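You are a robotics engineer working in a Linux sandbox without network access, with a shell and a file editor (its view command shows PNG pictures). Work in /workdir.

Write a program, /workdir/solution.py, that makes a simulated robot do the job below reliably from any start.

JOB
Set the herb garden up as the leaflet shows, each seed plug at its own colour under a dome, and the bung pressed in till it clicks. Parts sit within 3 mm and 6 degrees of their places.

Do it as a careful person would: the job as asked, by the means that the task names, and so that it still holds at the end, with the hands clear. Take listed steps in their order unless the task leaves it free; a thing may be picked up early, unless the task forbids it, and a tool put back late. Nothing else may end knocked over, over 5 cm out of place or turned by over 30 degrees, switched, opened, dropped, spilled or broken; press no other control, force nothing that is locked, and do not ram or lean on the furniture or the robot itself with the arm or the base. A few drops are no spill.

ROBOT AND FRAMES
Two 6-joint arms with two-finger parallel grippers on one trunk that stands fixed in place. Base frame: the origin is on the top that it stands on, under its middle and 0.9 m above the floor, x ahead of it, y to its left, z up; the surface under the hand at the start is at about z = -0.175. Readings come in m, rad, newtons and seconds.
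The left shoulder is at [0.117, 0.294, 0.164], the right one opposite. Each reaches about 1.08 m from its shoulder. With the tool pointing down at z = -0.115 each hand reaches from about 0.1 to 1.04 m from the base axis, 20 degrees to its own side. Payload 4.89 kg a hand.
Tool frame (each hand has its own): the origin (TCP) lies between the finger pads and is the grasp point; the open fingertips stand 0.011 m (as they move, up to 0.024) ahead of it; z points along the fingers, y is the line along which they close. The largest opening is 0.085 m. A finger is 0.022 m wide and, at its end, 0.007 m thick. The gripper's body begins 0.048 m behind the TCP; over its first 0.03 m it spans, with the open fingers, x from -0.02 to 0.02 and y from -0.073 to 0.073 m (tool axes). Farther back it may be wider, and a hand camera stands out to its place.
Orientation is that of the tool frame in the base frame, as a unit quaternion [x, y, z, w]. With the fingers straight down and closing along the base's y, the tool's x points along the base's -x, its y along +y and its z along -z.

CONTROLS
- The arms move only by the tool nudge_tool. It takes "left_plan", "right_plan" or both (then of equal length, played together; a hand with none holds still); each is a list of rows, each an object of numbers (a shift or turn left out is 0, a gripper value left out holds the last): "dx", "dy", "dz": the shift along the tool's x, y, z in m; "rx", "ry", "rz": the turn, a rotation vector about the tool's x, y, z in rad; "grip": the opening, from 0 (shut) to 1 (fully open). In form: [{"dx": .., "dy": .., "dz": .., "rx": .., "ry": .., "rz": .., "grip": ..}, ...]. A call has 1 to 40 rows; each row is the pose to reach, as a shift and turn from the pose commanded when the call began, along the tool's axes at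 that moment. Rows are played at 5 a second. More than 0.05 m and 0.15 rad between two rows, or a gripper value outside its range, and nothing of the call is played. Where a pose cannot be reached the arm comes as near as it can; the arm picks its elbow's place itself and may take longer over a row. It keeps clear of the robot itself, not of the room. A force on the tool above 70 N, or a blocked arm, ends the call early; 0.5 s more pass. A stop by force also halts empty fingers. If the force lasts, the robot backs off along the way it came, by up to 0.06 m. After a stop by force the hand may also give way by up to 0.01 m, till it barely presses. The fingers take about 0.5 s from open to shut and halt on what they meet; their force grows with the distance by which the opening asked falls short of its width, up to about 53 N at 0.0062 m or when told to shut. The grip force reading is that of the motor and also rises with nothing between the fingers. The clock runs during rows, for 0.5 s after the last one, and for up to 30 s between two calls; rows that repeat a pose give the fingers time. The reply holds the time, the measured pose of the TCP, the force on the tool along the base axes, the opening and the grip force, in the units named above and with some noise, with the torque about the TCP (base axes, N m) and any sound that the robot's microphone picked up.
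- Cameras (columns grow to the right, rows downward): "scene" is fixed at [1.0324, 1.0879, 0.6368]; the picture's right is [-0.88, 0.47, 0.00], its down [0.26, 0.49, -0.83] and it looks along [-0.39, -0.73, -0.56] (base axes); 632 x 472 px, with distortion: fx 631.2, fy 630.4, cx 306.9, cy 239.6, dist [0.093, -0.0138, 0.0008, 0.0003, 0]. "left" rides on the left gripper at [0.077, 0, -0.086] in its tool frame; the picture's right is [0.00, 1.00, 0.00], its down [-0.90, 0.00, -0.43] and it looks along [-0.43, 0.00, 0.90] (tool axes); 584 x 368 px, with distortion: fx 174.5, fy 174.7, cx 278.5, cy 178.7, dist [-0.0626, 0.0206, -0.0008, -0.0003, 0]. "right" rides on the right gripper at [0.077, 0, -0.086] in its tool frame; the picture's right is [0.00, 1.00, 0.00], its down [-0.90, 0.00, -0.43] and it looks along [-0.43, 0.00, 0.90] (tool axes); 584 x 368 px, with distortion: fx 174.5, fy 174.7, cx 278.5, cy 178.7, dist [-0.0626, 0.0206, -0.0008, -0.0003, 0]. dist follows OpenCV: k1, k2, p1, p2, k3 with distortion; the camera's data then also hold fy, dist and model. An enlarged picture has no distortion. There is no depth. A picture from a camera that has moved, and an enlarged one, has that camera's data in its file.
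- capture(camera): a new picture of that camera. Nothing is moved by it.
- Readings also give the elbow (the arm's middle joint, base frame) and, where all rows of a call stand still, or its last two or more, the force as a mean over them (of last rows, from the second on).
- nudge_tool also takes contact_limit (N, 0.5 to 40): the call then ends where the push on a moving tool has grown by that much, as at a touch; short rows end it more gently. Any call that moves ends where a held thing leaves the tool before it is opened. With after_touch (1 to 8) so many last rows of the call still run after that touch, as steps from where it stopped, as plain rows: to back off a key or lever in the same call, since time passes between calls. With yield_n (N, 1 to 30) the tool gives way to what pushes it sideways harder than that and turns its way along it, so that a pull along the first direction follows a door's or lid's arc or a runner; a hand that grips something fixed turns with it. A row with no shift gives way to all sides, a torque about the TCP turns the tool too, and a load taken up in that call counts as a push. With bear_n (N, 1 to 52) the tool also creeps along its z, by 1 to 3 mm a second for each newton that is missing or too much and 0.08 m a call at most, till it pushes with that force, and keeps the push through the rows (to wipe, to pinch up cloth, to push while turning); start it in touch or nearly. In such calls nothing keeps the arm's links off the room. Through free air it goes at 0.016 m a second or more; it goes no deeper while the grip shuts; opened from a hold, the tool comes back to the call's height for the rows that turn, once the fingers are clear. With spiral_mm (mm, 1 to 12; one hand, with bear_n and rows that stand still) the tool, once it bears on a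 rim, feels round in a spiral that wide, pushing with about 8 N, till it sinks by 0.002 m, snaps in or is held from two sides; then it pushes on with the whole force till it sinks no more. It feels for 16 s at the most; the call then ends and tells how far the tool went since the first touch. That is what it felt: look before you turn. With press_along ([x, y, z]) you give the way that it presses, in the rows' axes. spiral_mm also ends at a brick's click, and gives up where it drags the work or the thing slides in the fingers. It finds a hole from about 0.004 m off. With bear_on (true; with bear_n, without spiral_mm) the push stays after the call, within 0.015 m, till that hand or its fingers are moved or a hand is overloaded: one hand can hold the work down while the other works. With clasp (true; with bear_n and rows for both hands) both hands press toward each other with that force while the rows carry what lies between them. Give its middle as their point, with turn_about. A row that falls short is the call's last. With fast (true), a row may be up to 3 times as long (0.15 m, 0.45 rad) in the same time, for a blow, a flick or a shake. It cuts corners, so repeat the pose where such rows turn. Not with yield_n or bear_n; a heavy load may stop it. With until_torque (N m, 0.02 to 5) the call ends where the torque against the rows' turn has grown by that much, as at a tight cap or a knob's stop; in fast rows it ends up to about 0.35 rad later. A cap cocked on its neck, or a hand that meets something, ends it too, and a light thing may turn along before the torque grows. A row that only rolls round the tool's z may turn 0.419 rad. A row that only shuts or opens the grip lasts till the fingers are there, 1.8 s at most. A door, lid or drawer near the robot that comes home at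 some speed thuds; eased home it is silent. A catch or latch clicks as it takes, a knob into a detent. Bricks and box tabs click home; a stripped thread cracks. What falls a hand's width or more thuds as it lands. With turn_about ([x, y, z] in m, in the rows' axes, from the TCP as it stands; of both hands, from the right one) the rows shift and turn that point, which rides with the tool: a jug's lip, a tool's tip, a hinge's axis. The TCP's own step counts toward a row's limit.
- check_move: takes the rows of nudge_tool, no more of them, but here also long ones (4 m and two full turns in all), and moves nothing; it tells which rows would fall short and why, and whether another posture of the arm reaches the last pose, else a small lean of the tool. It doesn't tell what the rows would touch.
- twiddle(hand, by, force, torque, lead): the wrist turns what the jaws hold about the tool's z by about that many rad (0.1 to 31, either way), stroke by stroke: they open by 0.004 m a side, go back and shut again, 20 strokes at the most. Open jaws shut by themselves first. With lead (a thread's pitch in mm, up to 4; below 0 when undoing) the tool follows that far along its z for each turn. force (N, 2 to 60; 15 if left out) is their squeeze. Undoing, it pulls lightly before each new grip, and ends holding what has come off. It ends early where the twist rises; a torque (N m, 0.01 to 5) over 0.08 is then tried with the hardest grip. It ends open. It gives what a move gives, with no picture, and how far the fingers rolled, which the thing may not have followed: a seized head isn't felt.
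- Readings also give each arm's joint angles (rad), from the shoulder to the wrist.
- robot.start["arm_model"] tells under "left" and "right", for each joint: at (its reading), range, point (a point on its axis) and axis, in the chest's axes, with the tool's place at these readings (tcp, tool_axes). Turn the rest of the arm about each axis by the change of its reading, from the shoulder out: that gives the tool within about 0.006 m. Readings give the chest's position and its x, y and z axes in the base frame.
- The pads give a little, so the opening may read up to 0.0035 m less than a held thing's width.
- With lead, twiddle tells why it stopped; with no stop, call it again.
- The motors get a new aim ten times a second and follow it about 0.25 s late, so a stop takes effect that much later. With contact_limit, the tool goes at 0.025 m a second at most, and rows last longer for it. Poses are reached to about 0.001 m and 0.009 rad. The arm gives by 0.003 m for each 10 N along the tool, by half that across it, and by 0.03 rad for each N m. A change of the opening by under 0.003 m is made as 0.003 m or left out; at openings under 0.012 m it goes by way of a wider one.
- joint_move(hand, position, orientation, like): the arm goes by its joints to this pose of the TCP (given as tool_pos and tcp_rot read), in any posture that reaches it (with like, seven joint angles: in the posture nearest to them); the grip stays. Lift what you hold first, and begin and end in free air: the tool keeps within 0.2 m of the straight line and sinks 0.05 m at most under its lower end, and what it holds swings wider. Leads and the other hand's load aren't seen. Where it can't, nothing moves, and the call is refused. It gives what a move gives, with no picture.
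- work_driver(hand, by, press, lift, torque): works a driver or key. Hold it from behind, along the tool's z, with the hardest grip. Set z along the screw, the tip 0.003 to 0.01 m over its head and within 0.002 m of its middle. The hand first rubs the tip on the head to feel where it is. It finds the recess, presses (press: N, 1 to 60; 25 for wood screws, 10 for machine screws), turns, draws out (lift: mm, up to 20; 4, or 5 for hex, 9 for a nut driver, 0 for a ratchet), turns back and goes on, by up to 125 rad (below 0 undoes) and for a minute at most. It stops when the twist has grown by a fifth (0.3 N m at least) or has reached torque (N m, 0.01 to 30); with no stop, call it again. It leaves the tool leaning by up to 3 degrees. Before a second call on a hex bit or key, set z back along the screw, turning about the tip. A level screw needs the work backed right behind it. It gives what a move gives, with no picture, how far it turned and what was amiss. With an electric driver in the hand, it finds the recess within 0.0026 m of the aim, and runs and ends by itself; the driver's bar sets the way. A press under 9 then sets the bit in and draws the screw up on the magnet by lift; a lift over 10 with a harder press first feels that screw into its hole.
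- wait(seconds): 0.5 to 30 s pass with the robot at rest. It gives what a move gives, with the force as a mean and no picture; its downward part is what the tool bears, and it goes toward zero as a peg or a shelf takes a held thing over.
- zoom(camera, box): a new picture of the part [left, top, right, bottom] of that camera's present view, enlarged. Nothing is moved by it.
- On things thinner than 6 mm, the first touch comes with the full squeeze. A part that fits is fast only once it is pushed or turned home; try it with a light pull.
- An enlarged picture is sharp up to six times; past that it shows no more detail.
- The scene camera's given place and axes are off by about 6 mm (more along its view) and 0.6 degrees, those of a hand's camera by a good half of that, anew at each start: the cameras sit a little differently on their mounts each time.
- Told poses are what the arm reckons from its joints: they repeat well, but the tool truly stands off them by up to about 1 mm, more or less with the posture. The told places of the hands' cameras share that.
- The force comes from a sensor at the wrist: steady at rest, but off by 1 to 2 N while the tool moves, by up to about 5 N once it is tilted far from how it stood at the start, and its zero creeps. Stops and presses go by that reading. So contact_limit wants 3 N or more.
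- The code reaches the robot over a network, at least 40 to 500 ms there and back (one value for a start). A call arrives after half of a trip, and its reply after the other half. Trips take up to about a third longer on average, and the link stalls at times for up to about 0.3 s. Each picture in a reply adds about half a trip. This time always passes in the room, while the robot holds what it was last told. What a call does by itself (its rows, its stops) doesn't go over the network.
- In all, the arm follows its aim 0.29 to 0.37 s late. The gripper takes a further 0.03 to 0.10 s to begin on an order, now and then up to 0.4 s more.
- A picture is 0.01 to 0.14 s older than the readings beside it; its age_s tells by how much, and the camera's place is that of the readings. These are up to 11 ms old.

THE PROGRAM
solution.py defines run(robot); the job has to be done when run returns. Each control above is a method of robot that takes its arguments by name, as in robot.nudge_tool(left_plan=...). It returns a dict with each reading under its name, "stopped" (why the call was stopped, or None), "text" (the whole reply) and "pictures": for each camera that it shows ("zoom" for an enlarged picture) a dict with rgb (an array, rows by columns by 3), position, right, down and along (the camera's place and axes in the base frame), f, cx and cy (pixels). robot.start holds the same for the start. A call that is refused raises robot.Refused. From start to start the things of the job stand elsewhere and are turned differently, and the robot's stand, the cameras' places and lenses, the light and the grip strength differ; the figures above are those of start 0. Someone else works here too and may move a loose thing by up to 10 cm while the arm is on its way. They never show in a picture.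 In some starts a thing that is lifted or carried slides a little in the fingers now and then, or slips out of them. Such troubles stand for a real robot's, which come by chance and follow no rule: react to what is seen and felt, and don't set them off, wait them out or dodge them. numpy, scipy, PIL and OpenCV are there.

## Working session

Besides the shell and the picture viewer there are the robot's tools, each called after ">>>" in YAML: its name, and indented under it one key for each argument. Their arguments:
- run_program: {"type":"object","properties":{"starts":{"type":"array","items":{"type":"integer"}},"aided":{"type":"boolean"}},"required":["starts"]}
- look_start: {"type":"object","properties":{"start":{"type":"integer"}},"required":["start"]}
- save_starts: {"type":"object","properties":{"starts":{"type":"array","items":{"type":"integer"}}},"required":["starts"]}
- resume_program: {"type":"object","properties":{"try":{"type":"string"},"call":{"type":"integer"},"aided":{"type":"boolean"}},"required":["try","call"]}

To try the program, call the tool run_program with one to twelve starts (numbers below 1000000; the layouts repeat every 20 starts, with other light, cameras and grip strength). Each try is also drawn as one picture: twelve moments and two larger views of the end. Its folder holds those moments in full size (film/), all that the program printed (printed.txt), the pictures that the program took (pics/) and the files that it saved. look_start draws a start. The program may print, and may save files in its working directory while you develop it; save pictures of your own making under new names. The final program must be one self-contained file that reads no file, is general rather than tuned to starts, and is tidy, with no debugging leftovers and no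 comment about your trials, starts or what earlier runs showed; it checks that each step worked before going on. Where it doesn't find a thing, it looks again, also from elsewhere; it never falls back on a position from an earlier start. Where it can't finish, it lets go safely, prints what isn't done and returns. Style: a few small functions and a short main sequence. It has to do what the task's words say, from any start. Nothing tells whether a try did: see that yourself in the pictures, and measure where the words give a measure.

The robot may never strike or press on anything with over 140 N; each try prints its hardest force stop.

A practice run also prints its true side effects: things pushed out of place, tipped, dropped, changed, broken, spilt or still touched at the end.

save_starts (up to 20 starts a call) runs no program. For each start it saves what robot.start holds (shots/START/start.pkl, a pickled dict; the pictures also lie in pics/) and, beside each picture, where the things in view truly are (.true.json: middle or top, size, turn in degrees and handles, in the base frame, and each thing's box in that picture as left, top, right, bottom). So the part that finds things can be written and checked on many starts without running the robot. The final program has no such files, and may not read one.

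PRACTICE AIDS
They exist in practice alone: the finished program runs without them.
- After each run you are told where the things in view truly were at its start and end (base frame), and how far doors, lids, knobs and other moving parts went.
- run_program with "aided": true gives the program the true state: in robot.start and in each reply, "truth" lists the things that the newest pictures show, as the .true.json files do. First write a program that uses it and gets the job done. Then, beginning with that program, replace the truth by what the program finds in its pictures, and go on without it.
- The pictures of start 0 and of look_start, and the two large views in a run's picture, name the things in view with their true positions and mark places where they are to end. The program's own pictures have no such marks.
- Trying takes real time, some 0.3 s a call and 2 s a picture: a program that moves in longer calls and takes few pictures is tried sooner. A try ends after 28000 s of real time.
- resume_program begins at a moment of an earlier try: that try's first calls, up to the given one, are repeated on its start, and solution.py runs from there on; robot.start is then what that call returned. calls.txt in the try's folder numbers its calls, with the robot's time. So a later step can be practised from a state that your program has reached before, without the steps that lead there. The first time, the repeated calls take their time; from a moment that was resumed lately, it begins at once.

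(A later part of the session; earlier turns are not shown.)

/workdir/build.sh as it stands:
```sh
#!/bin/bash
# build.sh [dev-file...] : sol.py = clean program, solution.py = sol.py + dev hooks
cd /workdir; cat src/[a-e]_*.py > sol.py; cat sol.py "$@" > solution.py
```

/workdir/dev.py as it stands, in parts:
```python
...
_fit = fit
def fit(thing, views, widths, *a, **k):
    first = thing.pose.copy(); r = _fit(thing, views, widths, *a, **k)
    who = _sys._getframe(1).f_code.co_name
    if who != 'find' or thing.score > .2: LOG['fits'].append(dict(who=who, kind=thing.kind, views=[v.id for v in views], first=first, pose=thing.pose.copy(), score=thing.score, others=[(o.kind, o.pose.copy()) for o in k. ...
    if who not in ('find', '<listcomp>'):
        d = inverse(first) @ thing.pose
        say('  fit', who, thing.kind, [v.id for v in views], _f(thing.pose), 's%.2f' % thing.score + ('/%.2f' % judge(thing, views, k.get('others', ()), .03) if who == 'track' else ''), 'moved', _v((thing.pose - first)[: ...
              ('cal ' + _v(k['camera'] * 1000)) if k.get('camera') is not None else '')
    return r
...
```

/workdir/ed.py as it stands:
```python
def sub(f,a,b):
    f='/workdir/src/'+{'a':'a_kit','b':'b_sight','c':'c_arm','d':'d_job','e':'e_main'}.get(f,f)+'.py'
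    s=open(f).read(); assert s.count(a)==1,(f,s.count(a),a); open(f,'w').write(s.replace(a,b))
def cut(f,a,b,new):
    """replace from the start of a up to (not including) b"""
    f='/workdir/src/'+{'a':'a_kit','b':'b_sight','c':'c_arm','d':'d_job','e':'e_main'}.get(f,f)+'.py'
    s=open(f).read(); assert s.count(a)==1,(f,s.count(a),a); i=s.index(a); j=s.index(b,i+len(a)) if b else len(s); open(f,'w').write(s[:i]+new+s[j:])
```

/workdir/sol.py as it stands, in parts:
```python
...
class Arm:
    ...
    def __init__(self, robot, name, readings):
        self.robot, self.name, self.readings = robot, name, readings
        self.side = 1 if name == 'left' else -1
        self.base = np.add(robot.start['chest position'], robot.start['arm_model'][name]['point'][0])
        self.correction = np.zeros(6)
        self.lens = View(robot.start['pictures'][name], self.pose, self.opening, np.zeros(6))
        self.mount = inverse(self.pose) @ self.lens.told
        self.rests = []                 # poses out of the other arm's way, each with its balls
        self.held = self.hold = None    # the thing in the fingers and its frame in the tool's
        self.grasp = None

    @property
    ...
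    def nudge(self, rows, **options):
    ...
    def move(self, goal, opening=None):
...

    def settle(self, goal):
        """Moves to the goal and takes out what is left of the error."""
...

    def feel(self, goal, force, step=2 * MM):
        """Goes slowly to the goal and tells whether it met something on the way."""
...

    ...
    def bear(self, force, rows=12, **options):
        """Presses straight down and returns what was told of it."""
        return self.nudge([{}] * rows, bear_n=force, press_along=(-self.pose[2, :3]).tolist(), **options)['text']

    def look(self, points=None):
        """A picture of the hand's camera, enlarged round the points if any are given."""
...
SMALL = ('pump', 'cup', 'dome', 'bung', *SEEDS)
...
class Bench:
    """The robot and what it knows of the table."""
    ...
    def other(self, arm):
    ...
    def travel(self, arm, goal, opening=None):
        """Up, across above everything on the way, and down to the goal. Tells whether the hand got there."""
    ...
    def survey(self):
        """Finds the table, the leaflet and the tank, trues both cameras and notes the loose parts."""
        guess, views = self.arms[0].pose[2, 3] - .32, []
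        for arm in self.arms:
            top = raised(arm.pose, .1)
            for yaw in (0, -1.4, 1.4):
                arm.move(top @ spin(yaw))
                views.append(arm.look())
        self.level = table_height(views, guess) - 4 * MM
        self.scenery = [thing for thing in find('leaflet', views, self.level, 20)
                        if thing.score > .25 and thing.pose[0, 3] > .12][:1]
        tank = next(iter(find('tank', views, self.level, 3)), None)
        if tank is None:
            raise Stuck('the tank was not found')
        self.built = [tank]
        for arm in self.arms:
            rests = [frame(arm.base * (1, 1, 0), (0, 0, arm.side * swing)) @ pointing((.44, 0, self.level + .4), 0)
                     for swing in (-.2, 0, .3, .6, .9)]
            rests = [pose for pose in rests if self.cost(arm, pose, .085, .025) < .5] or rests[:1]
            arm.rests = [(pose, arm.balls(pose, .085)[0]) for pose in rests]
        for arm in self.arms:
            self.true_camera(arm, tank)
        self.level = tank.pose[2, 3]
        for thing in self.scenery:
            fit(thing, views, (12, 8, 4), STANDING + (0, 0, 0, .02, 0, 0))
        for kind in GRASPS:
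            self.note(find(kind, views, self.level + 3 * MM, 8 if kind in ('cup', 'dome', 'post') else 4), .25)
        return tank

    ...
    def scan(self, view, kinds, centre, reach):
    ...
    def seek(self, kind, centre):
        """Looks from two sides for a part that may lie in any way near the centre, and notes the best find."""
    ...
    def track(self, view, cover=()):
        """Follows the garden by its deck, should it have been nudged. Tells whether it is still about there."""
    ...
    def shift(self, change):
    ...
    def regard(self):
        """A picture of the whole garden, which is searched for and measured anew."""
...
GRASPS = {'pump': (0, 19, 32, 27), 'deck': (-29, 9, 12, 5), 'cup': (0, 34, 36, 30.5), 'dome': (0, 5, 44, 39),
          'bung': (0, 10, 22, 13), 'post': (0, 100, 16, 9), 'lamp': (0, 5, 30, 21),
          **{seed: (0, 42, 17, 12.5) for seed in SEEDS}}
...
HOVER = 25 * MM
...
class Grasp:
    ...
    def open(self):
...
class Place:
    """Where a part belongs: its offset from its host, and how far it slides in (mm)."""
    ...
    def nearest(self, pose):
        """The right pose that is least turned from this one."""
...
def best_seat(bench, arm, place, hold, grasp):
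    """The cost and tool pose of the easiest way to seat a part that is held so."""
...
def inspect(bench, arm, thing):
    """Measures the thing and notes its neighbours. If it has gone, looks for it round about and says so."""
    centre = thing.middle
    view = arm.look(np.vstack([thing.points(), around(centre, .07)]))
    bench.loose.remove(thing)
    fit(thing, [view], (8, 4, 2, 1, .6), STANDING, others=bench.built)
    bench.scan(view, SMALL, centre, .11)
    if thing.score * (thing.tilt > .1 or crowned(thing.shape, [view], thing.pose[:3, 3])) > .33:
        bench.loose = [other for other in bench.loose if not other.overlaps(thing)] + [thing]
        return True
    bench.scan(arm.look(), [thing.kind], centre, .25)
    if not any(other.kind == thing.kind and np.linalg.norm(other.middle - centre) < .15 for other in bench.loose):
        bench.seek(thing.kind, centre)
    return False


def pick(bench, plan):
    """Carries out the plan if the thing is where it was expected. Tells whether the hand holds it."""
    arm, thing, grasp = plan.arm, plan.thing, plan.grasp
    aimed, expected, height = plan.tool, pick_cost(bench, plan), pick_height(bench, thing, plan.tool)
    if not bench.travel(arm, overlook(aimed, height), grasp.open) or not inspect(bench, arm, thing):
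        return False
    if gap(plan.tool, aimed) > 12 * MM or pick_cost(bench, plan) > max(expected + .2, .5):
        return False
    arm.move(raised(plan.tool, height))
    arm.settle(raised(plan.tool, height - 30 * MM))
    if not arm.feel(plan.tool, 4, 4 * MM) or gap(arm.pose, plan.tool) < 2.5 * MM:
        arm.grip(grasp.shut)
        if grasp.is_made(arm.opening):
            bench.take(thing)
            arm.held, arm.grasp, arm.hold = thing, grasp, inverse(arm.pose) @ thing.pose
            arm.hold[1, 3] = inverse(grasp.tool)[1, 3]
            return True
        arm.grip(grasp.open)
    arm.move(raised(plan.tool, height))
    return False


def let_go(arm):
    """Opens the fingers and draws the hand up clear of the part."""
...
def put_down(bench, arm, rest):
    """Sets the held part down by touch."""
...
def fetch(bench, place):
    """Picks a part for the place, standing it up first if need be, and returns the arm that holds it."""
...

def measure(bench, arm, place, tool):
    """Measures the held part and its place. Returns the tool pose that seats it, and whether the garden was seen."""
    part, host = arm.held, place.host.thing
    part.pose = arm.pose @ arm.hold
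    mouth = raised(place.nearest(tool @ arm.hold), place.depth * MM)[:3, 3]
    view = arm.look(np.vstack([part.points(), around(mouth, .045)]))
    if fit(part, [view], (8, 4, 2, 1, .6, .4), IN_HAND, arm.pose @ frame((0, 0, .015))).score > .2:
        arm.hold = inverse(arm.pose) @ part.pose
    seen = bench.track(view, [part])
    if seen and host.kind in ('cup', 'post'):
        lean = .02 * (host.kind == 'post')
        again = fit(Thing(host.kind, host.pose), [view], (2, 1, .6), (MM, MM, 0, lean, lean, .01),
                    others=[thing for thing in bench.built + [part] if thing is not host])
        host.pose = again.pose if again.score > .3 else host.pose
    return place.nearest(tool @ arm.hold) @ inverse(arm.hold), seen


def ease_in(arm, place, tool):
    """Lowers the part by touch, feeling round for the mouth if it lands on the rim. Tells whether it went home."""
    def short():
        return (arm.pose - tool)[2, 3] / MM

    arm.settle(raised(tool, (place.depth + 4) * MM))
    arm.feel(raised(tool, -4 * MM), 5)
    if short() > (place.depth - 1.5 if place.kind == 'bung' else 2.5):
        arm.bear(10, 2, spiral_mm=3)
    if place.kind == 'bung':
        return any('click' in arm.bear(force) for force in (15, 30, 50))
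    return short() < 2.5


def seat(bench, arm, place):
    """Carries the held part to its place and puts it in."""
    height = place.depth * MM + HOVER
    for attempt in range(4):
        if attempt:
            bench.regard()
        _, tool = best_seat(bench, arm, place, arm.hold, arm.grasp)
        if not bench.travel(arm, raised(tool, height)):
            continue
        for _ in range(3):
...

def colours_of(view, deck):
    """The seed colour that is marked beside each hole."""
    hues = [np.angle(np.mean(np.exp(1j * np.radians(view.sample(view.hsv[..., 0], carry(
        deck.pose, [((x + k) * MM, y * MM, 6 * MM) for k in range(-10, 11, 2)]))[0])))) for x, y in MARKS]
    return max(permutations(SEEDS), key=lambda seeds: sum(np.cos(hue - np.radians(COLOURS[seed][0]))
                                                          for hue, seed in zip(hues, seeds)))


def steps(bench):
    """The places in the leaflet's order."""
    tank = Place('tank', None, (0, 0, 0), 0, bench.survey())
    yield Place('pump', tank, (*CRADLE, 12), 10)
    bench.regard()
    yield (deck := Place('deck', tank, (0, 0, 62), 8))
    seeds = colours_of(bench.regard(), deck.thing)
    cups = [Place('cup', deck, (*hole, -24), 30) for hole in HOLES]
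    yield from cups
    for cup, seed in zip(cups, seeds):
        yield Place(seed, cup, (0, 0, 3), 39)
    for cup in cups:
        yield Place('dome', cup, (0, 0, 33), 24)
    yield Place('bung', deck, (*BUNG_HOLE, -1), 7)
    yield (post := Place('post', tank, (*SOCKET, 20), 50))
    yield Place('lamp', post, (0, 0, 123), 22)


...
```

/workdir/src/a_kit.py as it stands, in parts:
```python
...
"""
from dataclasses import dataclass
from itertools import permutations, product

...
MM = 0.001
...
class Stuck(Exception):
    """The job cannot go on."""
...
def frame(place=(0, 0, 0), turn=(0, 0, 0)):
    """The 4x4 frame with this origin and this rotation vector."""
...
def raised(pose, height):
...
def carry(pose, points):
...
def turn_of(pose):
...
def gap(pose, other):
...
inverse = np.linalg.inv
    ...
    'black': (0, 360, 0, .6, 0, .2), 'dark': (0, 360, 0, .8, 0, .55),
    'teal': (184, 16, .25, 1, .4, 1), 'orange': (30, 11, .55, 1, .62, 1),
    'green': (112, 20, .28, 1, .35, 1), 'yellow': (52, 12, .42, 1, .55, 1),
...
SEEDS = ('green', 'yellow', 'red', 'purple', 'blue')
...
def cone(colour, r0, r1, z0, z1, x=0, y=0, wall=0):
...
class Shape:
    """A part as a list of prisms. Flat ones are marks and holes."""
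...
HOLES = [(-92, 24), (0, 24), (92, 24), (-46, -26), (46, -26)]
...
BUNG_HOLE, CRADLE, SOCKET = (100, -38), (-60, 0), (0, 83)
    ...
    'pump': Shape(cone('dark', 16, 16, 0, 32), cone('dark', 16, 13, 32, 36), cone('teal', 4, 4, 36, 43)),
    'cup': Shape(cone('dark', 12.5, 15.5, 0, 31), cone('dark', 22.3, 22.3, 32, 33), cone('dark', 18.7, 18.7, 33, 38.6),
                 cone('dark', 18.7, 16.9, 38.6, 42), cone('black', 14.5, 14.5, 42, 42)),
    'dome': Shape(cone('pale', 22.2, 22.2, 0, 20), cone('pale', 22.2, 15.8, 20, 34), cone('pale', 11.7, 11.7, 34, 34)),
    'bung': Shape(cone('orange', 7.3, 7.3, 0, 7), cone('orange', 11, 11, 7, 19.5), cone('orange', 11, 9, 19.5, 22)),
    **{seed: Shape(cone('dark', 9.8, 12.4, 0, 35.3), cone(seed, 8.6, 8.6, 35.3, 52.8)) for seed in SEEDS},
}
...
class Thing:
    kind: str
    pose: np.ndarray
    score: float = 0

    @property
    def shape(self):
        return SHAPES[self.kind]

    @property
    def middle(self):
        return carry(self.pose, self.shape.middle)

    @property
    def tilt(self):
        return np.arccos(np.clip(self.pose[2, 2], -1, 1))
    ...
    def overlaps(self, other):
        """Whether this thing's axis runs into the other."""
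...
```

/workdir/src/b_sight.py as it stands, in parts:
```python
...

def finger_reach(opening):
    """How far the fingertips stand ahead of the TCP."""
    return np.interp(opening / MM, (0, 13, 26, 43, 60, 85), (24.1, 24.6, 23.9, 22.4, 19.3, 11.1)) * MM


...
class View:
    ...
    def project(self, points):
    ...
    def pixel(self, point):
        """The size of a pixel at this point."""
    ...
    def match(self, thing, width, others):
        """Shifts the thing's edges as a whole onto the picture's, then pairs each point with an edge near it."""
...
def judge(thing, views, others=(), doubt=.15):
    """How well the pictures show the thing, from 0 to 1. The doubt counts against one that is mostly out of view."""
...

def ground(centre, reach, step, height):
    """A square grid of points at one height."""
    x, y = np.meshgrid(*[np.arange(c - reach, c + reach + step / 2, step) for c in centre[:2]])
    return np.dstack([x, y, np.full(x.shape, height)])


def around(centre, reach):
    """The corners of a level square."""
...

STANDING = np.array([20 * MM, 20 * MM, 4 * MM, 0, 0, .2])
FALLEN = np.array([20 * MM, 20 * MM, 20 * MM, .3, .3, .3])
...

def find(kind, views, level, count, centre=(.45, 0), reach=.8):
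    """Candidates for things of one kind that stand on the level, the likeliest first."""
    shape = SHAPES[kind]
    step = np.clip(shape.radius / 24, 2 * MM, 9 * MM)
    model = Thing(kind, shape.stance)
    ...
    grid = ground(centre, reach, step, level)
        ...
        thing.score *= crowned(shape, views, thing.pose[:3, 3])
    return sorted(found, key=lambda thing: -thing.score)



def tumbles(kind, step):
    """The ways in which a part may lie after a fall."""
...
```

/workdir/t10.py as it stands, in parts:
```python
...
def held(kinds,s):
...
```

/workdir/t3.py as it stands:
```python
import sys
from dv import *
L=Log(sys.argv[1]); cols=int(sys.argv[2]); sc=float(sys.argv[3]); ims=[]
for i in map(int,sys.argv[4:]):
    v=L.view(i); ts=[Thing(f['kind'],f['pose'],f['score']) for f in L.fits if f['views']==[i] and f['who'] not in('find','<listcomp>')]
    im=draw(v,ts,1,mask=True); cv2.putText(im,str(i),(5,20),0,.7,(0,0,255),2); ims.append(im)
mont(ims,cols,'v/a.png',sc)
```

```bash
cd /workdir && python3 - <<'E'
from ed import *
sub('a',"'orange': (30, 11, .55, 1, .62, 1)","'orange': (33, 14, .48, 1, .62, 1)")
sub('a',"""    'cup': Shape(cone('dark', 12.5, 15.5, 0, 31), cone('dark', 22.3, 22.3, 32, 33), cone('dark', 18.7, 18.7, 33, 38.6),
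                 cone('dark', 18.7, 16.9, 38.6, 42), cone('black', 14.5, 14.5, 42, 42)),
    'dome': Shape(cone('pale', 22.2, 22.2, 0, 20), cone('pale', 22.2, 15.8, 20, 34), cone('pale', 11.7, 11.7, 34, 34)),
    'bung': Shape(cone('orange', 7.3, 7.3, 0, 7), cone('orange', 11, 11, 7, 19.5), cone('orange', 11, 9, 19.5, 22)),
    **{seed: Shape(cone('dark', 9.8, 12.4, 0, 35.3), cone(seed, 8.6, 8.6, 35.3, 52.8)) for seed in SEEDS},""",
"""    'cup': Shape(cone('dark', 12.5, 15, 0, 31), cone('dark', 22.4, 22.4, 31.5, 32.5), cone('dark', 18.7, 18.7, 32.5, 38.5),
                 cone('dark', 18.7, 16.9, 38.5, 41.3), cone('black', 14.6, 14.6, 41.3, 41.3)),
    'dome': Shape(cone('pale', 22.3, 22.3, 0, 19), cone('pale', 22.3, 15.9, 19, 32.3), cone('pale', 11.8, 11.8, 32.3, 32.3)),
    'bung': Shape(cone('orange', 7.4, 7.4, 0, 6), cone('orange', 11, 11, 6, 19.5), cone('orange', 11, 9.1, 19.5, 22.3)),
    **{seed: Shape(cone('dark', 9.7, 12.3, 0, 36), cone(seed, 8.5, 8.5, 36, 53.1), cone(seed, 8.5, 7.6, 53.1, 54.4))
       for seed in SEEDS},""")
sub('a',"from dataclasses import dataclass\n","from copy import copy\nfrom dataclasses import dataclass\n")
sub('b','''    @property
    def pose(self):
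        return self.told @''','''    def plain(self):
        """The same picture with colours left out of account, which glare and shade would spoil."""
        view = copy(self)
        view.near = np.ones_like(self.near)
        return view

    @property
    def pose(self):
        return self.told @''')
cut('b','def fit(thing','def ground(','''def fit(thing, views, widths, freedom, others=(), pivot=None, camera=None):
    """Moves the thing onto its edges, which are sought within ever smaller widths (mm).

    Freedom is the likely error of its shift and turn about the pivot, and of its squeeze along the pivot's y.
    A camera's correction, if given, is fitted along with it.
    """
    first = thing.pose
    pivot = frame(first[:3, 3]) if pivot is None else pivot
    scale = np.r_[freedom, [] if camera is None else MOUNTING]
    scale[5] *= thing.shape.turns > 0 or abs(first[2, 2]) < .9
    state = np.r_[np.zeros(7), [] if camera is None else camera / MOUNTING]

    def apply(change):
        thing.pose = pivot @ frame(change[:3], change[3:6]) @ np.diag([1, 1 - change[6], 1, 1]) @ inverse(pivot) @ first
        if camera is not None:
            camera[:] = change[7:]

    def misfit(state):
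        apply(state * scale)
        return np.concatenate([((view.project(carry(thing.pose, points)) - pixels) * normals).sum(1)
                               for view, (points, pixels, normals, _) in zip(views, pairs)])

    for width in widths:
        pairs = [view.match(thing, width * MM, others) for view in views]
        strength = np.concatenate([pair[3] for pair in pairs])
        slack = np.concatenate([np.full(len(pair[3]), max(.6, .15 * width * MM / view.pixel(first[:3, 3])))
                                for view, pair in zip(views, pairs)])
        slopes = np.transpose([misfit(state + step) - misfit(state) for step in 1e-3 * np.eye(len(state))]) / 1e-3
        for _ in range(5):
            error = misfit(state)
            weighted = slopes.T * strength / (slack ** 2 + error ** 2) / 4
            state = state - np.linalg.solve(weighted @ slopes + np.eye(len(state)), weighted @ error + state)
        apply(state * scale)
    thing.score = judge(thing, views, others)
    state[6] = 0
    apply(state * scale)
    return thing


''')
cut('b','STANDING = np','def find(kind','')
sub('b','''def finger_reach(opening):''','''# likely errors: shift along x, y, z, turn about x, y, z, and squeeze
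STANDING = np.array([20 * MM, 20 * MM, 4 * MM, 0, 0, .2, 0])
FALLEN = np.array([20 * MM, 20 * MM, 20 * MM, .3, .3, .3, 0])
SEATED = np.array([4 * MM, 4 * MM, 0, 0, 0, .02, 0])
PLACED = np.array([2 * MM, 2 * MM, 2 * MM, .03, .03, .03, 0])
IN_HAND = np.array([2 * MM, .5 * MM, 3 * MM, .01, .06, .01, .1])
MOUNTING = np.array([4 * MM, 4 * MM, 8 * MM, .008, .008, .008])


def finger_reach(opening):''')
sub('b',"    return sorted(found, key=lambda thing: -thing.score)\n\n\n\n","    return sorted(found, key=lambda thing: -thing.score)\n\n\n")
sub('d',"STANDING + (0, 0, 0, .02, 0, 0))","STANDING + (0, 0, 0, .02, 0, 0, 0))")
sub('c',"""        self.grasp = None
""","""        self.grasp = self.origin = None
""")
sub('c','''        """Presses straight down and returns what was told of it."""
        return self.nudge([{}] * rows, bear_n=force, press_along=(-self.pose[2, :3]).tolist(), **options)['text']''',
'''        """Presses straight down. Tells whether a click was heard."""
        reply = self.nudge([{}] * rows, bear_n=force, press_along=(-self.pose[2, :3]).tolist(), **options)
        return any(sound in reply.get('heard', '') for sound in ('snap', 'click'))''')
sub('e',"'bung': (0, 10, 22, 13)","'bung': (0, 13, 22, 13)")
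cut('e','    fit(thing, [view], (8, 4, 2, 1, .6), STANDING, others=bench.built)',"        bench.loose = [other",'''    fit(thing, [view.plain()], (8, 4, 2, 1, .6), STANDING, bench.built)
    bench.scan(view, SMALL, centre, .11)
    rivals = [other.score for other in bench.loose if other.kind != thing.kind and other.overlaps(thing)]
    if thing.score > .42 and judge(thing, [view], bench.built) >= max(rivals, default=0):
''')
sub('e',"arm.held, arm.grasp, arm.hold = thing, grasp, inverse(arm.pose) @ thing.pose","arm.held, arm.grasp, arm.origin, arm.hold = thing, grasp, arm.pose, inverse(arm.pose) @ thing.pose")
cut('e','def measure(','def colours_of','''def measure(bench, arm, place, tool):
    """Measures the held part and its place. Returns the tool pose that seats it, and whether the garden was seen."""
    part, host = arm.held, place.host.thing
    part.pose = arm.pose @ arm.hold
    mouth = raised(place.nearest(tool @ arm.hold), place.depth * MM)[:3, 3]
    view = arm.look(np.vstack([part.points(), around(mouth, .045)]))
    if fit(part, [view.plain()], (8, 4, 2, 1, .6, .4), IN_HAND, pivot=arm.pose @ frame((0, 0, .015))).score > .3:
        arm.hold = inverse(arm.pose) @ part.pose
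    seen = bench.track(view, [part])
    if seen and host.kind in ('cup', 'post'):
        lean = .02 * (host.kind == 'post')
        others = [thing for thing in bench.built + [part] if thing is not host]
        again = fit(Thing(host.kind, host.pose), [view], (2, 1, .6), (MM, MM, 0, lean, lean, .01, 0), others)
        host.pose = again.pose if again.score > .3 else host.pose
    return place.nearest(tool @ arm.hold) @ inverse(arm.hold), seen


def ease_in(arm, place, tool):
    """Lowers the part by touch, feeling round for the mouth if it lands on the rim. Tells whether to let go."""
    arm.settle(raised(tool, (place.depth + 4) * MM))
    arm.feel(raised(tool, -4 * MM), 5)
    if place.kind == 'bung':
        place.clicked = arm.bear(10, 2, spiral_mm=3) or any(arm.bear(force) for force in (20, 35, 50))
        return True
    if arm.pose[2, 3] > tool[2, 3] + 2.5 * MM:
        arm.bear(10, 2, spiral_mm=3)
    return arm.pose[2, 3] < tool[2, 3] + 2.5 * MM


def seat(bench, arm, place):
    """Carries the held part to its place and puts it in. Tells whether that worked."""
    height = place.depth * MM + HOVER
    for attempt in range(3):
        if attempt:
            bench.regard()
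        cost, tool = best_seat(bench, arm, place, arm.hold, arm.grasp)
        if cost > 6 or not bench.travel(arm, raised(tool, height)):
            continue
        for _ in range(3):
            aimed, (tool, seen) = tool, measure(bench, arm, place, tool)
            if gap(tool, aimed) < 2.5 * MM:
                break
            arm.move(raised(tool, height))
        if attempt and arm.held.score < .3:
            break
        if attempt or (seen and arm.held.score > .3):
            if ease_in(arm, place, tool):
                return True
            arm.move(raised(tool, height))
    return False


def sits_right(bench, arm, place, part):
    """Checks by sight that the part is in its place."""
    view = arm.look(np.vstack([part.points(), around(part.middle, .05)]))
    bench.track(view, [part])
    part.pose = right = place.nearest(part.pose)
    fit(part, [view.plain()], (5, 2.5, 1, .6), PLACED, bench.built)
    error = inverse(right) @ part.pose
    if part.score < .4 or abs(error[2, 3]) > 3 * MM or gap(right, part.pose) > 6 * MM or np.linalg.norm(turn_of(error)) > .1:
        return False
    part.pose = frame((*error[:2, 3] @ right[:2, :2].T, 0)) @ right
    fit(part, [view.plain()], (1.5, 1, .6), SEATED, bench.built)
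    if part.kind == 'deck':
        bench.shift(part.pose @ inverse(right))
    return True


def assemble(bench, place):
    """Fetches a part, seats it and checks it. One that falls or sits badly is looked for and taken again."""
    for _ in range(6):
        try:
            arm = fetch(bench, place)
            if not seat(bench, arm, place):
                part = put_down(bench, arm, arm.origin)
            elif sits_right(bench, arm, place, part := let_go(arm)):
                place.thing = part
                bench.built.append(part)
                return
            bench.seek(place.kind, part.middle)
        except Slipped as slip:
            any(bench.seek(place.kind, where) for where in slip.args)
    raise Stuck(f'the {place.kind} does not sit right')


''')
sub('e',"Place('bung', deck, (*BUNG_HOLE, -1), 7)","Place('bung', deck, (*BUNG_HOLE, 0), 6)")
sub('e',"Place('dome', cup, (0, 0, 33), 24)","Place('dome', cup, (0, 0, 32.5), 26)")
E
sed -i "s/if who not in ('find', '<listcomp>'):/if who not in ('find', '<listcomp>', 'seek'):/" dev.py
cat > short.py <<'E'

_steps = steps
def steps(bench):
    for place in _steps(bench):
        hole = place
        while hole.kind not in ('cup', 'deck', 'tank'): hole = hole.host
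        if place.kind == 'pump' or (hole.kind == 'cup' and tuple(hole.offset[:2]) not in (HOLES[4],)): continue
        yield place
def _cand(self, kind):
    things = [t for t in self.loose if t.kind == kind]
    return things
Bench.candidates = _cand
E
./build.sh dev.py short.py && python3 -c "import solution"; python3 - <<'E'
import pickle
L=pickle.load(open('/workdir/runs/011_start0/log.pkl','rb'))
for n,name,t in L['notes']:
    if n in (204,206): print(n,t[:1500],'\n')
E
```

```text
204 t: 463.0
left_tool_pos: [0.4912, 0.3322, 0.2258]
left_tcp_rot: [0.099, 0.995, 0.002, 0.001]
left_wrist_force: [-0.4, -1.2, 0.1]
left_mean force: [-0.35, -1.03, -0.07]
left_wrist_torque: [0.16, -0.07, 0.02]
left_opening: 0.0529
left_grip_force: 0.1
left_joint angles: [-0.106, -0.131, 0.0, 2.005, 1.878, 1.574, -0.307]
left_elbow: [0.0059, 0.407, 0.5851]
right_tool_pos: [0.6223, 0.1075, -0.0717]
right_tcp_rot: [-0.289, 0.953, 0.028, 0.09]
right_wrist_force: [2.3, 1.8, 0.4]
right_mean force: [0.71, 0.34, 7.0]
right_wrist_torque: [-0.12, 0.06, -0.02]
right_opening: 0.0216
right_grip_force: 51.4
right_joint angles: [0.578, 0.915, 0.0, 1.436, 2.539, 1.567, -0.01]
right_elbow: [0.338, -0.2301, 0.4231]
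right joints allow a turn about the tool's z of: [2.967, -2.967]
the right tool went since the first touch: [-0.0017, -0.0024, -0.0014]
chest position: [0.0001, -0.0, 0.1639]
chest axes: [[1.0, 0.0, 0.0], [0.0, 1.0, 0.0], [0.0, 0.0, 1.0]]
stopped in row 2 (right hand): it sank and bears again, or is held from two sides; the commanded pose is now the measured one 

206 t: 469.2
left_tool_pos: [0.4912, 0.3322, 0.2261]
left_tcp_rot: [0.099, 0.995, 0.002, 0.001]
left_wrist_force: [-0.3, -1.3, -0.1]
left_mean force: [-0.39, -1.13, -0.13]
left_wrist_torque: [0.18, -0.06, 0.02]
left_opening: 0.0529
left_grip_force: 0.0
left_joint angles: [-0.106, -0.131, 0.0, 2.005, 1.878, 1.574, -0.307]
left_elbow: [0.0059, 0.407, 0.5851]
right_tool_pos: [0.6232, 0.1082, -0.076]
right_tcp_rot: [-0.289, 0.952, 0.029, 0.093]
right_wrist_force: [-4.6, -4.3, 29.0]
right_mean force: [-5.44, -3.33, 27.22]
right_wrist_torque: [-0.14, 0.17, 0.01]
right_opening: 0.0216
right_grip_force: 51.8
right_joint angles: [0.578, 0.923, 0.0, 1.436, 2.555, 1.566, -0.012]
right_elbow: [0.34, -0.2291, 0.4201]
right joints allow a turn about the tool's z of: [2.967, -2.967]
chest position: [-0.0, -0.0, 0.1639]
chest axes: [[1.0, 0.0, 0.0006], [0.0, 1.0, 0.0001], [-0.0006, -0.0001, 1.0]]
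heard: snap 
```

>>> run_program:
  starts: [0,4]
  aided: true

```text
start 0: the program ran to its end; ended at 1341 s after 474 calls; force stops 1, the hardest at 78 N; side effects: none; picture: runs/012_start0/film.png
truly, at the start (base frame, m): herb garden tank middle [0.534, 0.047, -0.14], turned 63.0 degrees; little water pump middle [0.637, -0.155, -0.149], turned 90.0 degrees; planting deck middle [0.435, -0.255, -0.158], turned 90.0 degrees; black net cup middle [0.404, 0.259, -0.15], turned 90.0 degrees; basil seed plug middle [0.478, 0.387, -0.144], turned 90.0 degrees; clear sprouting dome middle [0.404, 0.451, -0.154], turned 90.0 degrees; black net cup middle [0.404, 0.387, -0.15], turned 90.0 degrees; chive seed plug middle [0.794, 0.311, -0.148], turned 115.0 degrees; clear sprouting dome middle [0.478, 0.259, -0.154], turned 90.0 degrees; black net cup middle [0.478, 0.323, -0.15], turned 90.0 degrees; dill seed plug middle [0.404, 0.323, -0.144], turned 90.0 degrees; clear sprouting dome middle [0.552, 0.387, -0.154], turned 90.0 degrees; black net cup middle [0.478, 0.451, -0.15], turned 90.0 degrees; mint seed plug middle [0.602, 0.333, -0.144], turned 104.0 degrees; clear sprouting dome middle [0.626, 0.259, -0.154], turned 90.0 degrees; black net cup middle [0.552, 0.259, -0.15], turned 90.0 degrees
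truly, at the end (base frame, m): herb garden tank middle [0.532, 0.047, -0.14], turned 64.0 degrees; little water pump middle [0.636, -0.155, -0.149], turned 90.0 degrees; planting deck middle [0.548, 0.039, -0.1], turned 63.0 degrees; black net cup middle [0.404, 0.259, -0.15], turned 90.0 degrees; basil seed plug middle [0.478, 0.387, -0.144], turned 90.0 degrees; clear sprouting dome middle [0.59, 0.068, -0.087], turned -11.0 degrees; black net cup middle [0.59, 0.068, -0.116], turned 60.0 degrees; chive seed plug middle [0.794, 0.311, -0.148], turned 115.0 degrees; clear sprouting dome middle [0.478, 0.259, -0.154], turned 90.0 degrees; black net cup middle [0.478, 0.323, -0.15], turned 90.0 degrees; dill seed plug middle [0.404, 0.323, -0.144], turned 90.0 degrees; clear sprouting dome middle [0.552, 0.387, -0.154], turned 90.0 degrees; black net cup middle [0.478, 0.451, -0.15], turned 90.0 degrees; mint seed plug middle [0.589, 0.069, -0.106], turned 90.0 degrees; clear sprouting dome middle [0.626, 0.259, -0.154], turned 90.0 degrees; black net cup middle [0.552, 0.259, -0.15], turned 90.0 degrees
Not done: no post was found
real 2517 s cpu 138 s

start 4: the program ran to its end; ended at 645 s after 235 calls; force stops 0; side effects: none; picture: runs/012_start4/film.png
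truly, at the start (base frame, m): herb garden tank middle [0.569, 0.087, -0.14], turned 163.0 degrees; little water pump middle [0.621, -0.141, -0.149], turned 90.0 degrees; planting deck middle [0.419, -0.241, -0.158], turned 90.0 degrees; black net cup middle [0.404, 0.259, -0.15], turned 90.0 degrees; basil seed plug middle [0.478, 0.387, -0.144], turned 90.0 degrees; clear sprouting dome middle [0.404, 0.451, -0.154], turned 90.0 degrees; black net cup middle [0.404, 0.387, -0.15], turned 90.0 degrees; chive seed plug middle [0.782, 0.292, -0.148], turned -6.0 degrees; clear sprouting dome middle [0.478, 0.259, -0.154], turned 90.0 degrees; black net cup middle [0.478, 0.323, -0.15], turned 90.0 degrees; dill seed plug middle [0.404, 0.323, -0.144], turned 90.0 degrees; clear sprouting dome middle [0.552, 0.387, -0.154], turned 90.0 degrees; black net cup middle [0.478, 0.451, -0.15], turned 90.0 degrees; mint seed plug middle [0.552, 0.323, -0.144], turned 90.0 degrees; clear sprouting dome middle [0.626, 0.259, -0.154], turned 90.0 degrees; black net cup middle [0.552, 0.259, -0.15], turned 90.0 degrees
truly, at the end (base frame, m): herb garden tank middle [0.569, 0.087, -0.14], turned 163.0 degrees; little water pump middle [0.621, -0.142, -0.149], turned 90.0 degrees; planting deck middle [0.574, 0.103, -0.1], turned 163.0 degrees; black net cup middle [0.404, 0.259, -0.15], turned 90.0 degrees; basil seed plug middle [0.478, 0.387, -0.144], turned 90.0 degrees; clear sprouting dome middle [0.539, 0.141, -0.087], turned 42.0 degrees; black net cup middle [0.539, 0.141, -0.116], turned 55.0 degrees; chive seed plug middle [0.782, 0.292, -0.148], turned -6.0 degrees; clear sprouting dome middle [0.478, 0.259, -0.154], turned 90.0 degrees; black net cup middle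 [0.478, 0.323, -0.15], turned 90.0 degrees; dill seed plug middle [0.404, 0.323, -0.144], turned 90.0 degrees; clear sprouting dome middle [0.552, 0.387, -0.154], turned 90.0 degrees; black net cup middle [0.478, 0.451, -0.15], turned 90.0 degrees; mint seed plug middle [0.539, 0.141, -0.106], turned 72.0 degrees; clear sprouting dome middle [0.626, 0.259, -0.154], turned 90.0 degrees; black net cup middle [0.552, 0.259, -0.15], turned 90.0 degrees
Not done: no post was found
real 981 s cpu 94 s
```

```bash
cd /workdir && for s in 0 4; do grep -E "loose (post|lamp)" runs/012_start$s/dev.txt; sed -n '/== bung/,$p' runs/012_start$s/dev.txt | cut -c1-210 | head -48; echo -----; done
```

```text
== bung (100, -38, 0) cpu 73 call 125
  plan cost 0.06 right (713.1 -253.3 -174.8) y0 t0.0 tool [713.1 -253.3 -137.7] y-0 l0 of 1 
  fit inspect bung [28] (712.2 -254.3 -175.4) y0 t0.0 s0.79 moved [-0.9 -1.0 -0.6] [0.0 0.0 0.0] 
  #135 t327 right contact_limit=4 [711.8 -254.3 -138.5] F [1.2 0.2 0.6] open 31.3 0.0  
  #136 t329 right  [711.7 -254.4 -138.5] F [0.3 1.0 0.0] open 21.6 52.1  
  fit measure bung [29] (628.3 110.2 -83.2) y64 t1.0 s0.59 moved [0.2 0.6 -0.9] [-0.0 -1.1 -0.0] 
  fit track deck [29] (550.0 37.5 -113.1) y64 t0.0 s0.58/0.85 moved [0.9 0.2 0.0] [0.0 0.0 0.3] 
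  #143 t341 right contact_limit=5 [628.8 111.0 -71.7] F [3.1 3.4 -1.0] open 21.6 51.7 touch 
  #144 t349 right bear_n=10 spiral_mm=3 [626.7 110.4 -73.0] F [1.2 2.1 0.3] open 21.6 51.9 it sank and bears again, or is held from two sides !! {'the right tool went since the first touch': [-0.002, -0.0003, -
  #145 t352 right bear_n=20 [628.1 111.0 -76.4] F [-3.8 -1.5 20.4] open 21.6 52.5  !! {'heard': 'snap'}
  eased bung True off [0.0 0.8 -1.0]
  #146 t354 right  [628.1 110.9 -76.4] F [1.0 0.7 -0.2] open 31.3 0.1  
  fit track deck [30] (550.4 38.0 -113.1) y64 t0.0 s0.63/0.87 moved [0.4 0.5 0.0] [0.0 0.0 -0.1] 
  fit sits_right bung [30] (628.9 110.9 -114.0) y64 t0.4 s0.79 moved [0.2 -0.1 -0.9] [-0.3 0.3 -0.0] 
  fit sits_right bung [30] (628.6 110.9 -113.1) y64 t0.0 s0.78 moved [-0.2 -0.0 0.0] [0.0 0.0 -0.0] 
  sits bung True in tank (99.9 -37.9 62.0) y-0 t0.0
== post (0, 83, 20) cpu 75 call 149
  plan cost 0.24 right (575.7 -156.2 -171.3) y86 t0.0 tool [575.7 -156.2 -46.9] y-4 l0 of 2 
  fit inspect post [31] (575.3 -154.9 -169.6) y90 t0.0 s0.72 moved [-0.4 1.3 1.7] [0.0 0.0 4.3] 
  #156 t372 right contact_limit=4 [575.4 -155.1 -45.1] F [1.3 0.8 -0.2] open 25.2 0.0  
  #157 t374 right  [575.4 -155.1 -45.0] F [0.7 0.5 0.2] open 16.0 32.9  
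  fit measure post [32] (476.3 73.3 -81.5) y154 t0.3 s0.70 moved [-0.4 -0.3 -0.7] [-0.1 -0.0 0.0] 
  fit track deck [32] (549.2 39.7 -113.1) y64 t0.0 s0.71/0.85 moved [-1.3 1.7 0.0] [0.0 0.0 -0.0] 
  fit measure post [33] (474.8 76.4 -79.6) y154 t0.2 s0.76 moved [0.5 0.0 -0.0] [-0.0 0.1 0.0] 
  fit track deck [33] (549.5 39.7 -113.1) y64 t0.0 s0.72/0.86 moved [0.3 -0.0 0.0] [0.0 0.0 -0.0] 
  #165 t388 right contact_limit=5 [475.5 76.7 -4.0] F [1.3 0.1 1.4] open 16.0 33.0 touch 
  #166 t405 right bear_n=10 spiral_mm=3 [474.7 78.9 -4.8] F [1.4 -3.5 9.7] open 16.0 33.7  !! {'the right tool went since the first touch': [-0.001, 0.0019, -0.0006]}
  eased post False off [-0.7 2.2 25.0]
  fit regard deck [34] (548.8 38.8 -113.1) y63 t0.0 s0.79 moved [-0.1 -0.0 0.0] [0.0 0.0 -0.0] 
  fit regard tank [34] (548.9 38.7 -175.1) y64 t0.0 s0.77 moved [-0.1 0.2 0.0] [0.0 0.0 0.1] 
  fit measure post [35] (474.8 74.8 -79.9) y154 t0.2 s0.74 moved [-0.5 -0.6 -0.1] [0.3 0.0 0.0] 
  fit track deck [35] (549.3 40.0 -113.1) y64 t0.0 s0.72/0.85 moved [0.5 1.3 0.0] [0.0 0.0 0.2] 
  #180 t440 right contact_limit=5 [475.7 77.3 -3.5] F [1.5 0.6 1.0] open 16.0 32.9 touch 
  #181 t457 right bear_n=10 spiral_mm=3 [474.0 76.0 -4.1] F [3.7 2.4 8.1] open 16.0 33.1  !! {'the right tool went since the first touch': [-0.0016, -0.001, -0.0007]}
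  eased post False off [-1.3 -1.3 25.6]
  fit regard deck [36] (548.7 38.5 -113.1) y64 t0.0 s0.79 moved [0.2 0.0 0.0] [0.0 0.0 -0.1] 
  fit regard tank [36] (548.7 38.4 -175.1) y64 t0.0 s0.77 moved [-0.1 -0.0 0.0] [0.0 0.0 0.0] 
  fit measure post [37] (475.2 76.3 -79.2) y154 t0.7 s0.69 moved [0.4 1.0 0.4] [-0.5 0.0 -0.0] 
  fit track deck [37] (549.3 40.1 -113.1) y64 t0.0 s0.70/0.84 moved [0.6 1.6 0.0] [0.0 0.0 0.1] 
  #195 t490 right contact_limit=5 [475.0 76.9 16.7] F [0.5 0.5 -1.1] open 16.0 32.8 touch 
  #196 t508 right bear_n=10 spiral_mm=3 [473.7 76.3 -4.8] F [3.8 1.6 8.8] open 16.0 33.3  !! {'the right tool went since the first touch': [-0.0018, -0.001, -0.0006]}
  eased post False off [-1.5 -0.9 25.2]
  #199 t517 right contact_limit=4 [576.0 -154.7 -33.9] F [0.2 0.3 -1.0] open 16.0 32.5 touch 
  #200 t518 right  [576.9 -155.2 -32.8] F [1.3 1.0 -0.3] open 24.8 0.1  
  SEEK post [575.4 -154.4 -86.2] [38, 39] True ('(620.4 18.9 -113.7) y-101 t83.6', np.float64(0.46))
  plan cost 2.95 right (620.4 18.9 -113.7) y-101 t83.6 tool [564.9 -87.9 -86.3] y63 l-32 of 1 
  fit inspect post [40] (622.7 21.0 -114.2) y-100 t83.6 s0.31 moved [2.3 2.1 -0.6] [-0.5 0.0 0.1] 
  plan cost 0.09 right (577.7 -154.1 -170.9) y0 t0.0 tool [577.7 -154.1 -46.4] y0 l0 of 2 
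-----
== bung (100, -38, 0) cpu 73 call 128
  plan cost 0.26 right (681.8 -362.2 -173.9) y0 t0.0 tool [681.8 -362.2 -136.8] y-0 l0 of 1 
  fit inspect bung [28] (686.0 -365.5 -175.0) y0 t0.0 s0.77 moved [4.1 -3.3 -1.1] [0.0 0.0 0.0] 
  #136 t368 right contact_limit=4 [685.8 -365.7 -138.5] F [0.2 -0.5 0.4] open 31.4 0.0  
  #137 t370 right  [685.7 -365.7 -138.3] F [0.5 -0.4 0.3] open 21.5 55.9  
  fit measure bung [29] (490.8 168.6 -83.9) y-17 t0.9 s0.70 moved [1.6 -0.2 -2.6] [-0.1 -0.6 -0.0] 
  fit track deck [29] (573.8 104.2 -112.4) y163 t0.0 s0.52/0.74 moved [0.4 0.9 0.0] [0.0 0.0 0.3] 
  fit measure bung [30] (489.4 168.5 -82.4) y-17 t0.3 s0.71 moved [0.2 0.0 -0.4] [-0.0 -0.1 -0.0] 
  fit track deck [30] (573.9 104.1 -112.4) y163 t0.0 s0.45/0.66 moved [0.1 -0.1 0.0] [0.0 0.0 -0.0] 
  #147 t391 right contact_limit=5 [487.7 169.4 -70.1] F [0.9 1.1 -0.1] open 21.5 57.0 touch 
  #148 t399 right bear_n=10 spiral_mm=3 [491.8 168.0 -71.0] F [0.2 -0.6 1.3] open 21.5 56.0 it sank and bears again, or is held from two sides !! {'the right tool went since the first touch': [0.004, -0.0015, -
  #149 t403 right bear_n=20 [491.7 169.1 -71.5] F [-4.7 -5.5 20.1] open 21.5 56.8  
  #150 t406 right bear_n=35 [491.2 169.3 -75.7] F [-11.3 -8.0 35.9] open 21.5 56.4  !! {'heard': 'snap'}
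  eased bung True off [4.0 0.3 -3.1]
  #151 t408 right  [491.1 169.2 -75.9] F [0.2 0.1 0.6] open 31.4 0.1  
  fit track deck [31] (574.8 104.0 -112.4) y163 t0.0 s0.64/0.85 moved [0.9 -0.0 0.0] [0.0 0.0 -0.8] 
  fit sits_right bung [31] (491.1 169.8 -113.8) y-16 t0.9 s0.78 moved [0.4 -0.3 -1.4] [-0.4 0.8 0.0] 
  fit sits_right bung [31] (491.1 170.1 -112.4) y-16 t0.0 s0.79 moved [-0.0 0.3 0.0] [0.0 0.0 -0.0] 
  sits bung True in tank (100.1 -37.3 62.0) y-179 t0.0
== post (0, 83, 20) cpu 75 call 154
  plan cost 0.12 right (557.4 -139.9 -171.0) y4 t0.0 tool [557.4 -139.9 -46.5] y4 l0 of 2 
  fit inspect post [32] (559.0 -140.3 -170.4) y-0 t0.0 s0.71 moved [1.6 -0.4 0.6] [0.0 0.0 -4.3] 
  #161 t430 right contact_limit=4 [558.8 -139.4 -46.1] F [0.4 -0.4 0.3] open 25.1 0.0  
  #162 t431 right  [559.2 -140.2 -46.2] F [0.4 0.0 0.4] open 15.8 39.6  
  fit measure post [33] (550.1 27.3 -79.8) y72 t0.7 s0.67 moved [-0.1 1.6 0.3] [0.2 -0.6 -0.0] 
  fit track deck [33] (575.2 104.0 -112.4) y163 t0.0 s0.64/0.77 moved [0.4 -0.0 0.0] [0.0 0.0 0.0] 
  #168 t446 right contact_limit=5 [551.1 24.9 -5.0] F [0.0 0.2 0.6] open 15.8 39.9 touch 
  #169 t463 right bear_n=10 spiral_mm=3 [547.4 23.3 -5.3] F [4.8 -1.3 8.2] open 15.8 39.8  !! {'the right tool went since the first touch': [-0.0039, -0.0019, -0.0004]}
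  eased post False off [-3.1 -1.6 25.1]
  fit regard deck [34] (574.1 103.1 -112.4) y162 t0.0 s0.80 moved [0.1 -0.0 0.0] [0.0 0.0 -0.0] 
  fit regard tank [34] (574.5 103.4 -174.4) y162 t0.0 s0.82 moved [0.1 0.2 0.0] [0.0 0.0 0.2] 
  fit measure post [35] (549.3 25.7 -79.1) y72 t0.7 s0.66 moved [0.4 1.1 -0.5] [-0.0 -0.6 0.0] 
  fit track deck [35] (575.1 103.7 -112.4) y163 t0.0 s0.65/0.79 moved [1.0 0.5 0.0] [0.0 0.0 0.2] 
  #183 t500 right contact_limit=5 [551.1 24.6 16.4] F [-0.5 -0.1 0.7] open 15.8 40.1 touch 
  #184 t504 right bear_n=10 spiral_mm=3 [551.0 24.3 -5.6] F [-0.1 0.5 1.1] open 15.8 40.5 it sank and bears again, or is held from two sides !! {'the right tool went since the first touch': [-0.0001, 0.0, -0.02
  eased post False off [0.4 -0.5 24.4]
  fit regard deck [36] (574.1 103.2 -112.4) y162 t0.0 s0.79 moved [0.1 -0.0 0.0] [0.0 0.0 -0.0] 
  fit regard tank [36] (574.6 103.5 -174.4) y162 t0.0 s0.82 moved [0.0 -0.0 0.0] [0.0 0.0 -0.1] 
  fit measure post [37] (548.3 23.1 -78.9) y72 t0.8 s0.63 moved [-0.3 -0.7 -0.2] [0.0 0.4 -0.0] 
  fit track deck [37] (575.0 103.7 -112.4) y163 t0.0 s0.63/0.76 moved [0.9 0.4 0.0] [0.0 0.0 0.2] 
  #197 t539 right contact_limit=5 [550.7 23.9 16.0] F [-0.3 -0.5 1.0] open 15.8 39.5 touch 
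  #198 t544 right bear_n=10 spiral_mm=3 [550.6 23.9 -5.4] F [-0.3 0.0 0.8] open 15.8 39.3 it sank and bears again, or is held from two sides !! {'the right tool went since the first touch': [-0.0002, -0.0001, -
  eased post False off [0.1 -0.8 24.4]
  #201 t553 right contact_limit=4 [559.2 -140.3 -32.4] F [-0.3 0.4 -0.9] open 15.8 40.2 touch 
  #202 t554 right  [560.0 -139.3 -32.5] F [0.3 0.3 -0.1] open 24.8 0.0  
  SEEK post [559.9 -140.2 -84.3] [38, 39] False 
  plan cost 2.94 right (256.2 340.1 -170.0) y-0 t0.0 tool [263.2 340.1 -43.0] y180 l-20 of 1 
  fit inspect post [40] (256.8 336.0 -170.2) y-3 t0.0 s0.12 moved [0.6 -4.1 -0.1] [0.0 0.0 -2.6] 
-----
```

```bash
cd /workdir && grep -n -B6 -A2 -E "force on|70 N|blocked|leant" runs/012_start0/dev.txt | cut -c1-260 | head -50; grep -E "^  loose" runs/012_start0/dev.txt | tail -8; python3 t3.py 012_start0 3 0.8 31 32 34 38 39 40
```

```text
137-  eased post False off [-1.1 1.7 27.0]
138-  #258 t700 right contact_limit=4 [577.3 -154.6 -41.7] F [0.8 0.7 -0.3] open 16.0 52.4 touch 
139-  #259 t701 right  [577.3 -154.6 -41.8] F [1.1 0.7 -0.7] open 24.8 0.1  
140-  SEEK post [575.5 -154.3 -96.5] [49, 50] True ('(618.2 19.7 -116.3) y-73 t83.4', np.float64(0.49))
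141-  plan cost 2.89 left (618.2 19.7 -116.3) y-73 t83.4 tool [564.0 -94.5 -94.8] y-115 l60 of 1 
142-  fit inspect post [51] (614.1 23.1 -115.8) y-73 t83.4 s0.44 moved [-4.1 3.4 0.5] [0.1 -0.0 -0.0] 
143:  #273 t736 left  [562.8 -94.0 -41.9] F [0.0 -1.1 4.1] open 24.8 0.1 the force on the tool passed its limit at 78 N (the readings are from after the stop) !! {'stops so far': '1, the hardest at 78 N'}
144-  #274 t737 left contact_limit=4 [563.6 -95.2 -39.7] F [0.0 -2.0 3.2] open 24.8 0.1 touch !! {'stops so far': '1, the hardest at 78 N'}
145-  #275 t738 left  [558.7 -89.2 -22.6] F [0.7 -2.7 -0.2] open 24.8 0.1  !! {'stops so far': '1, the hardest at 78 N'}
```

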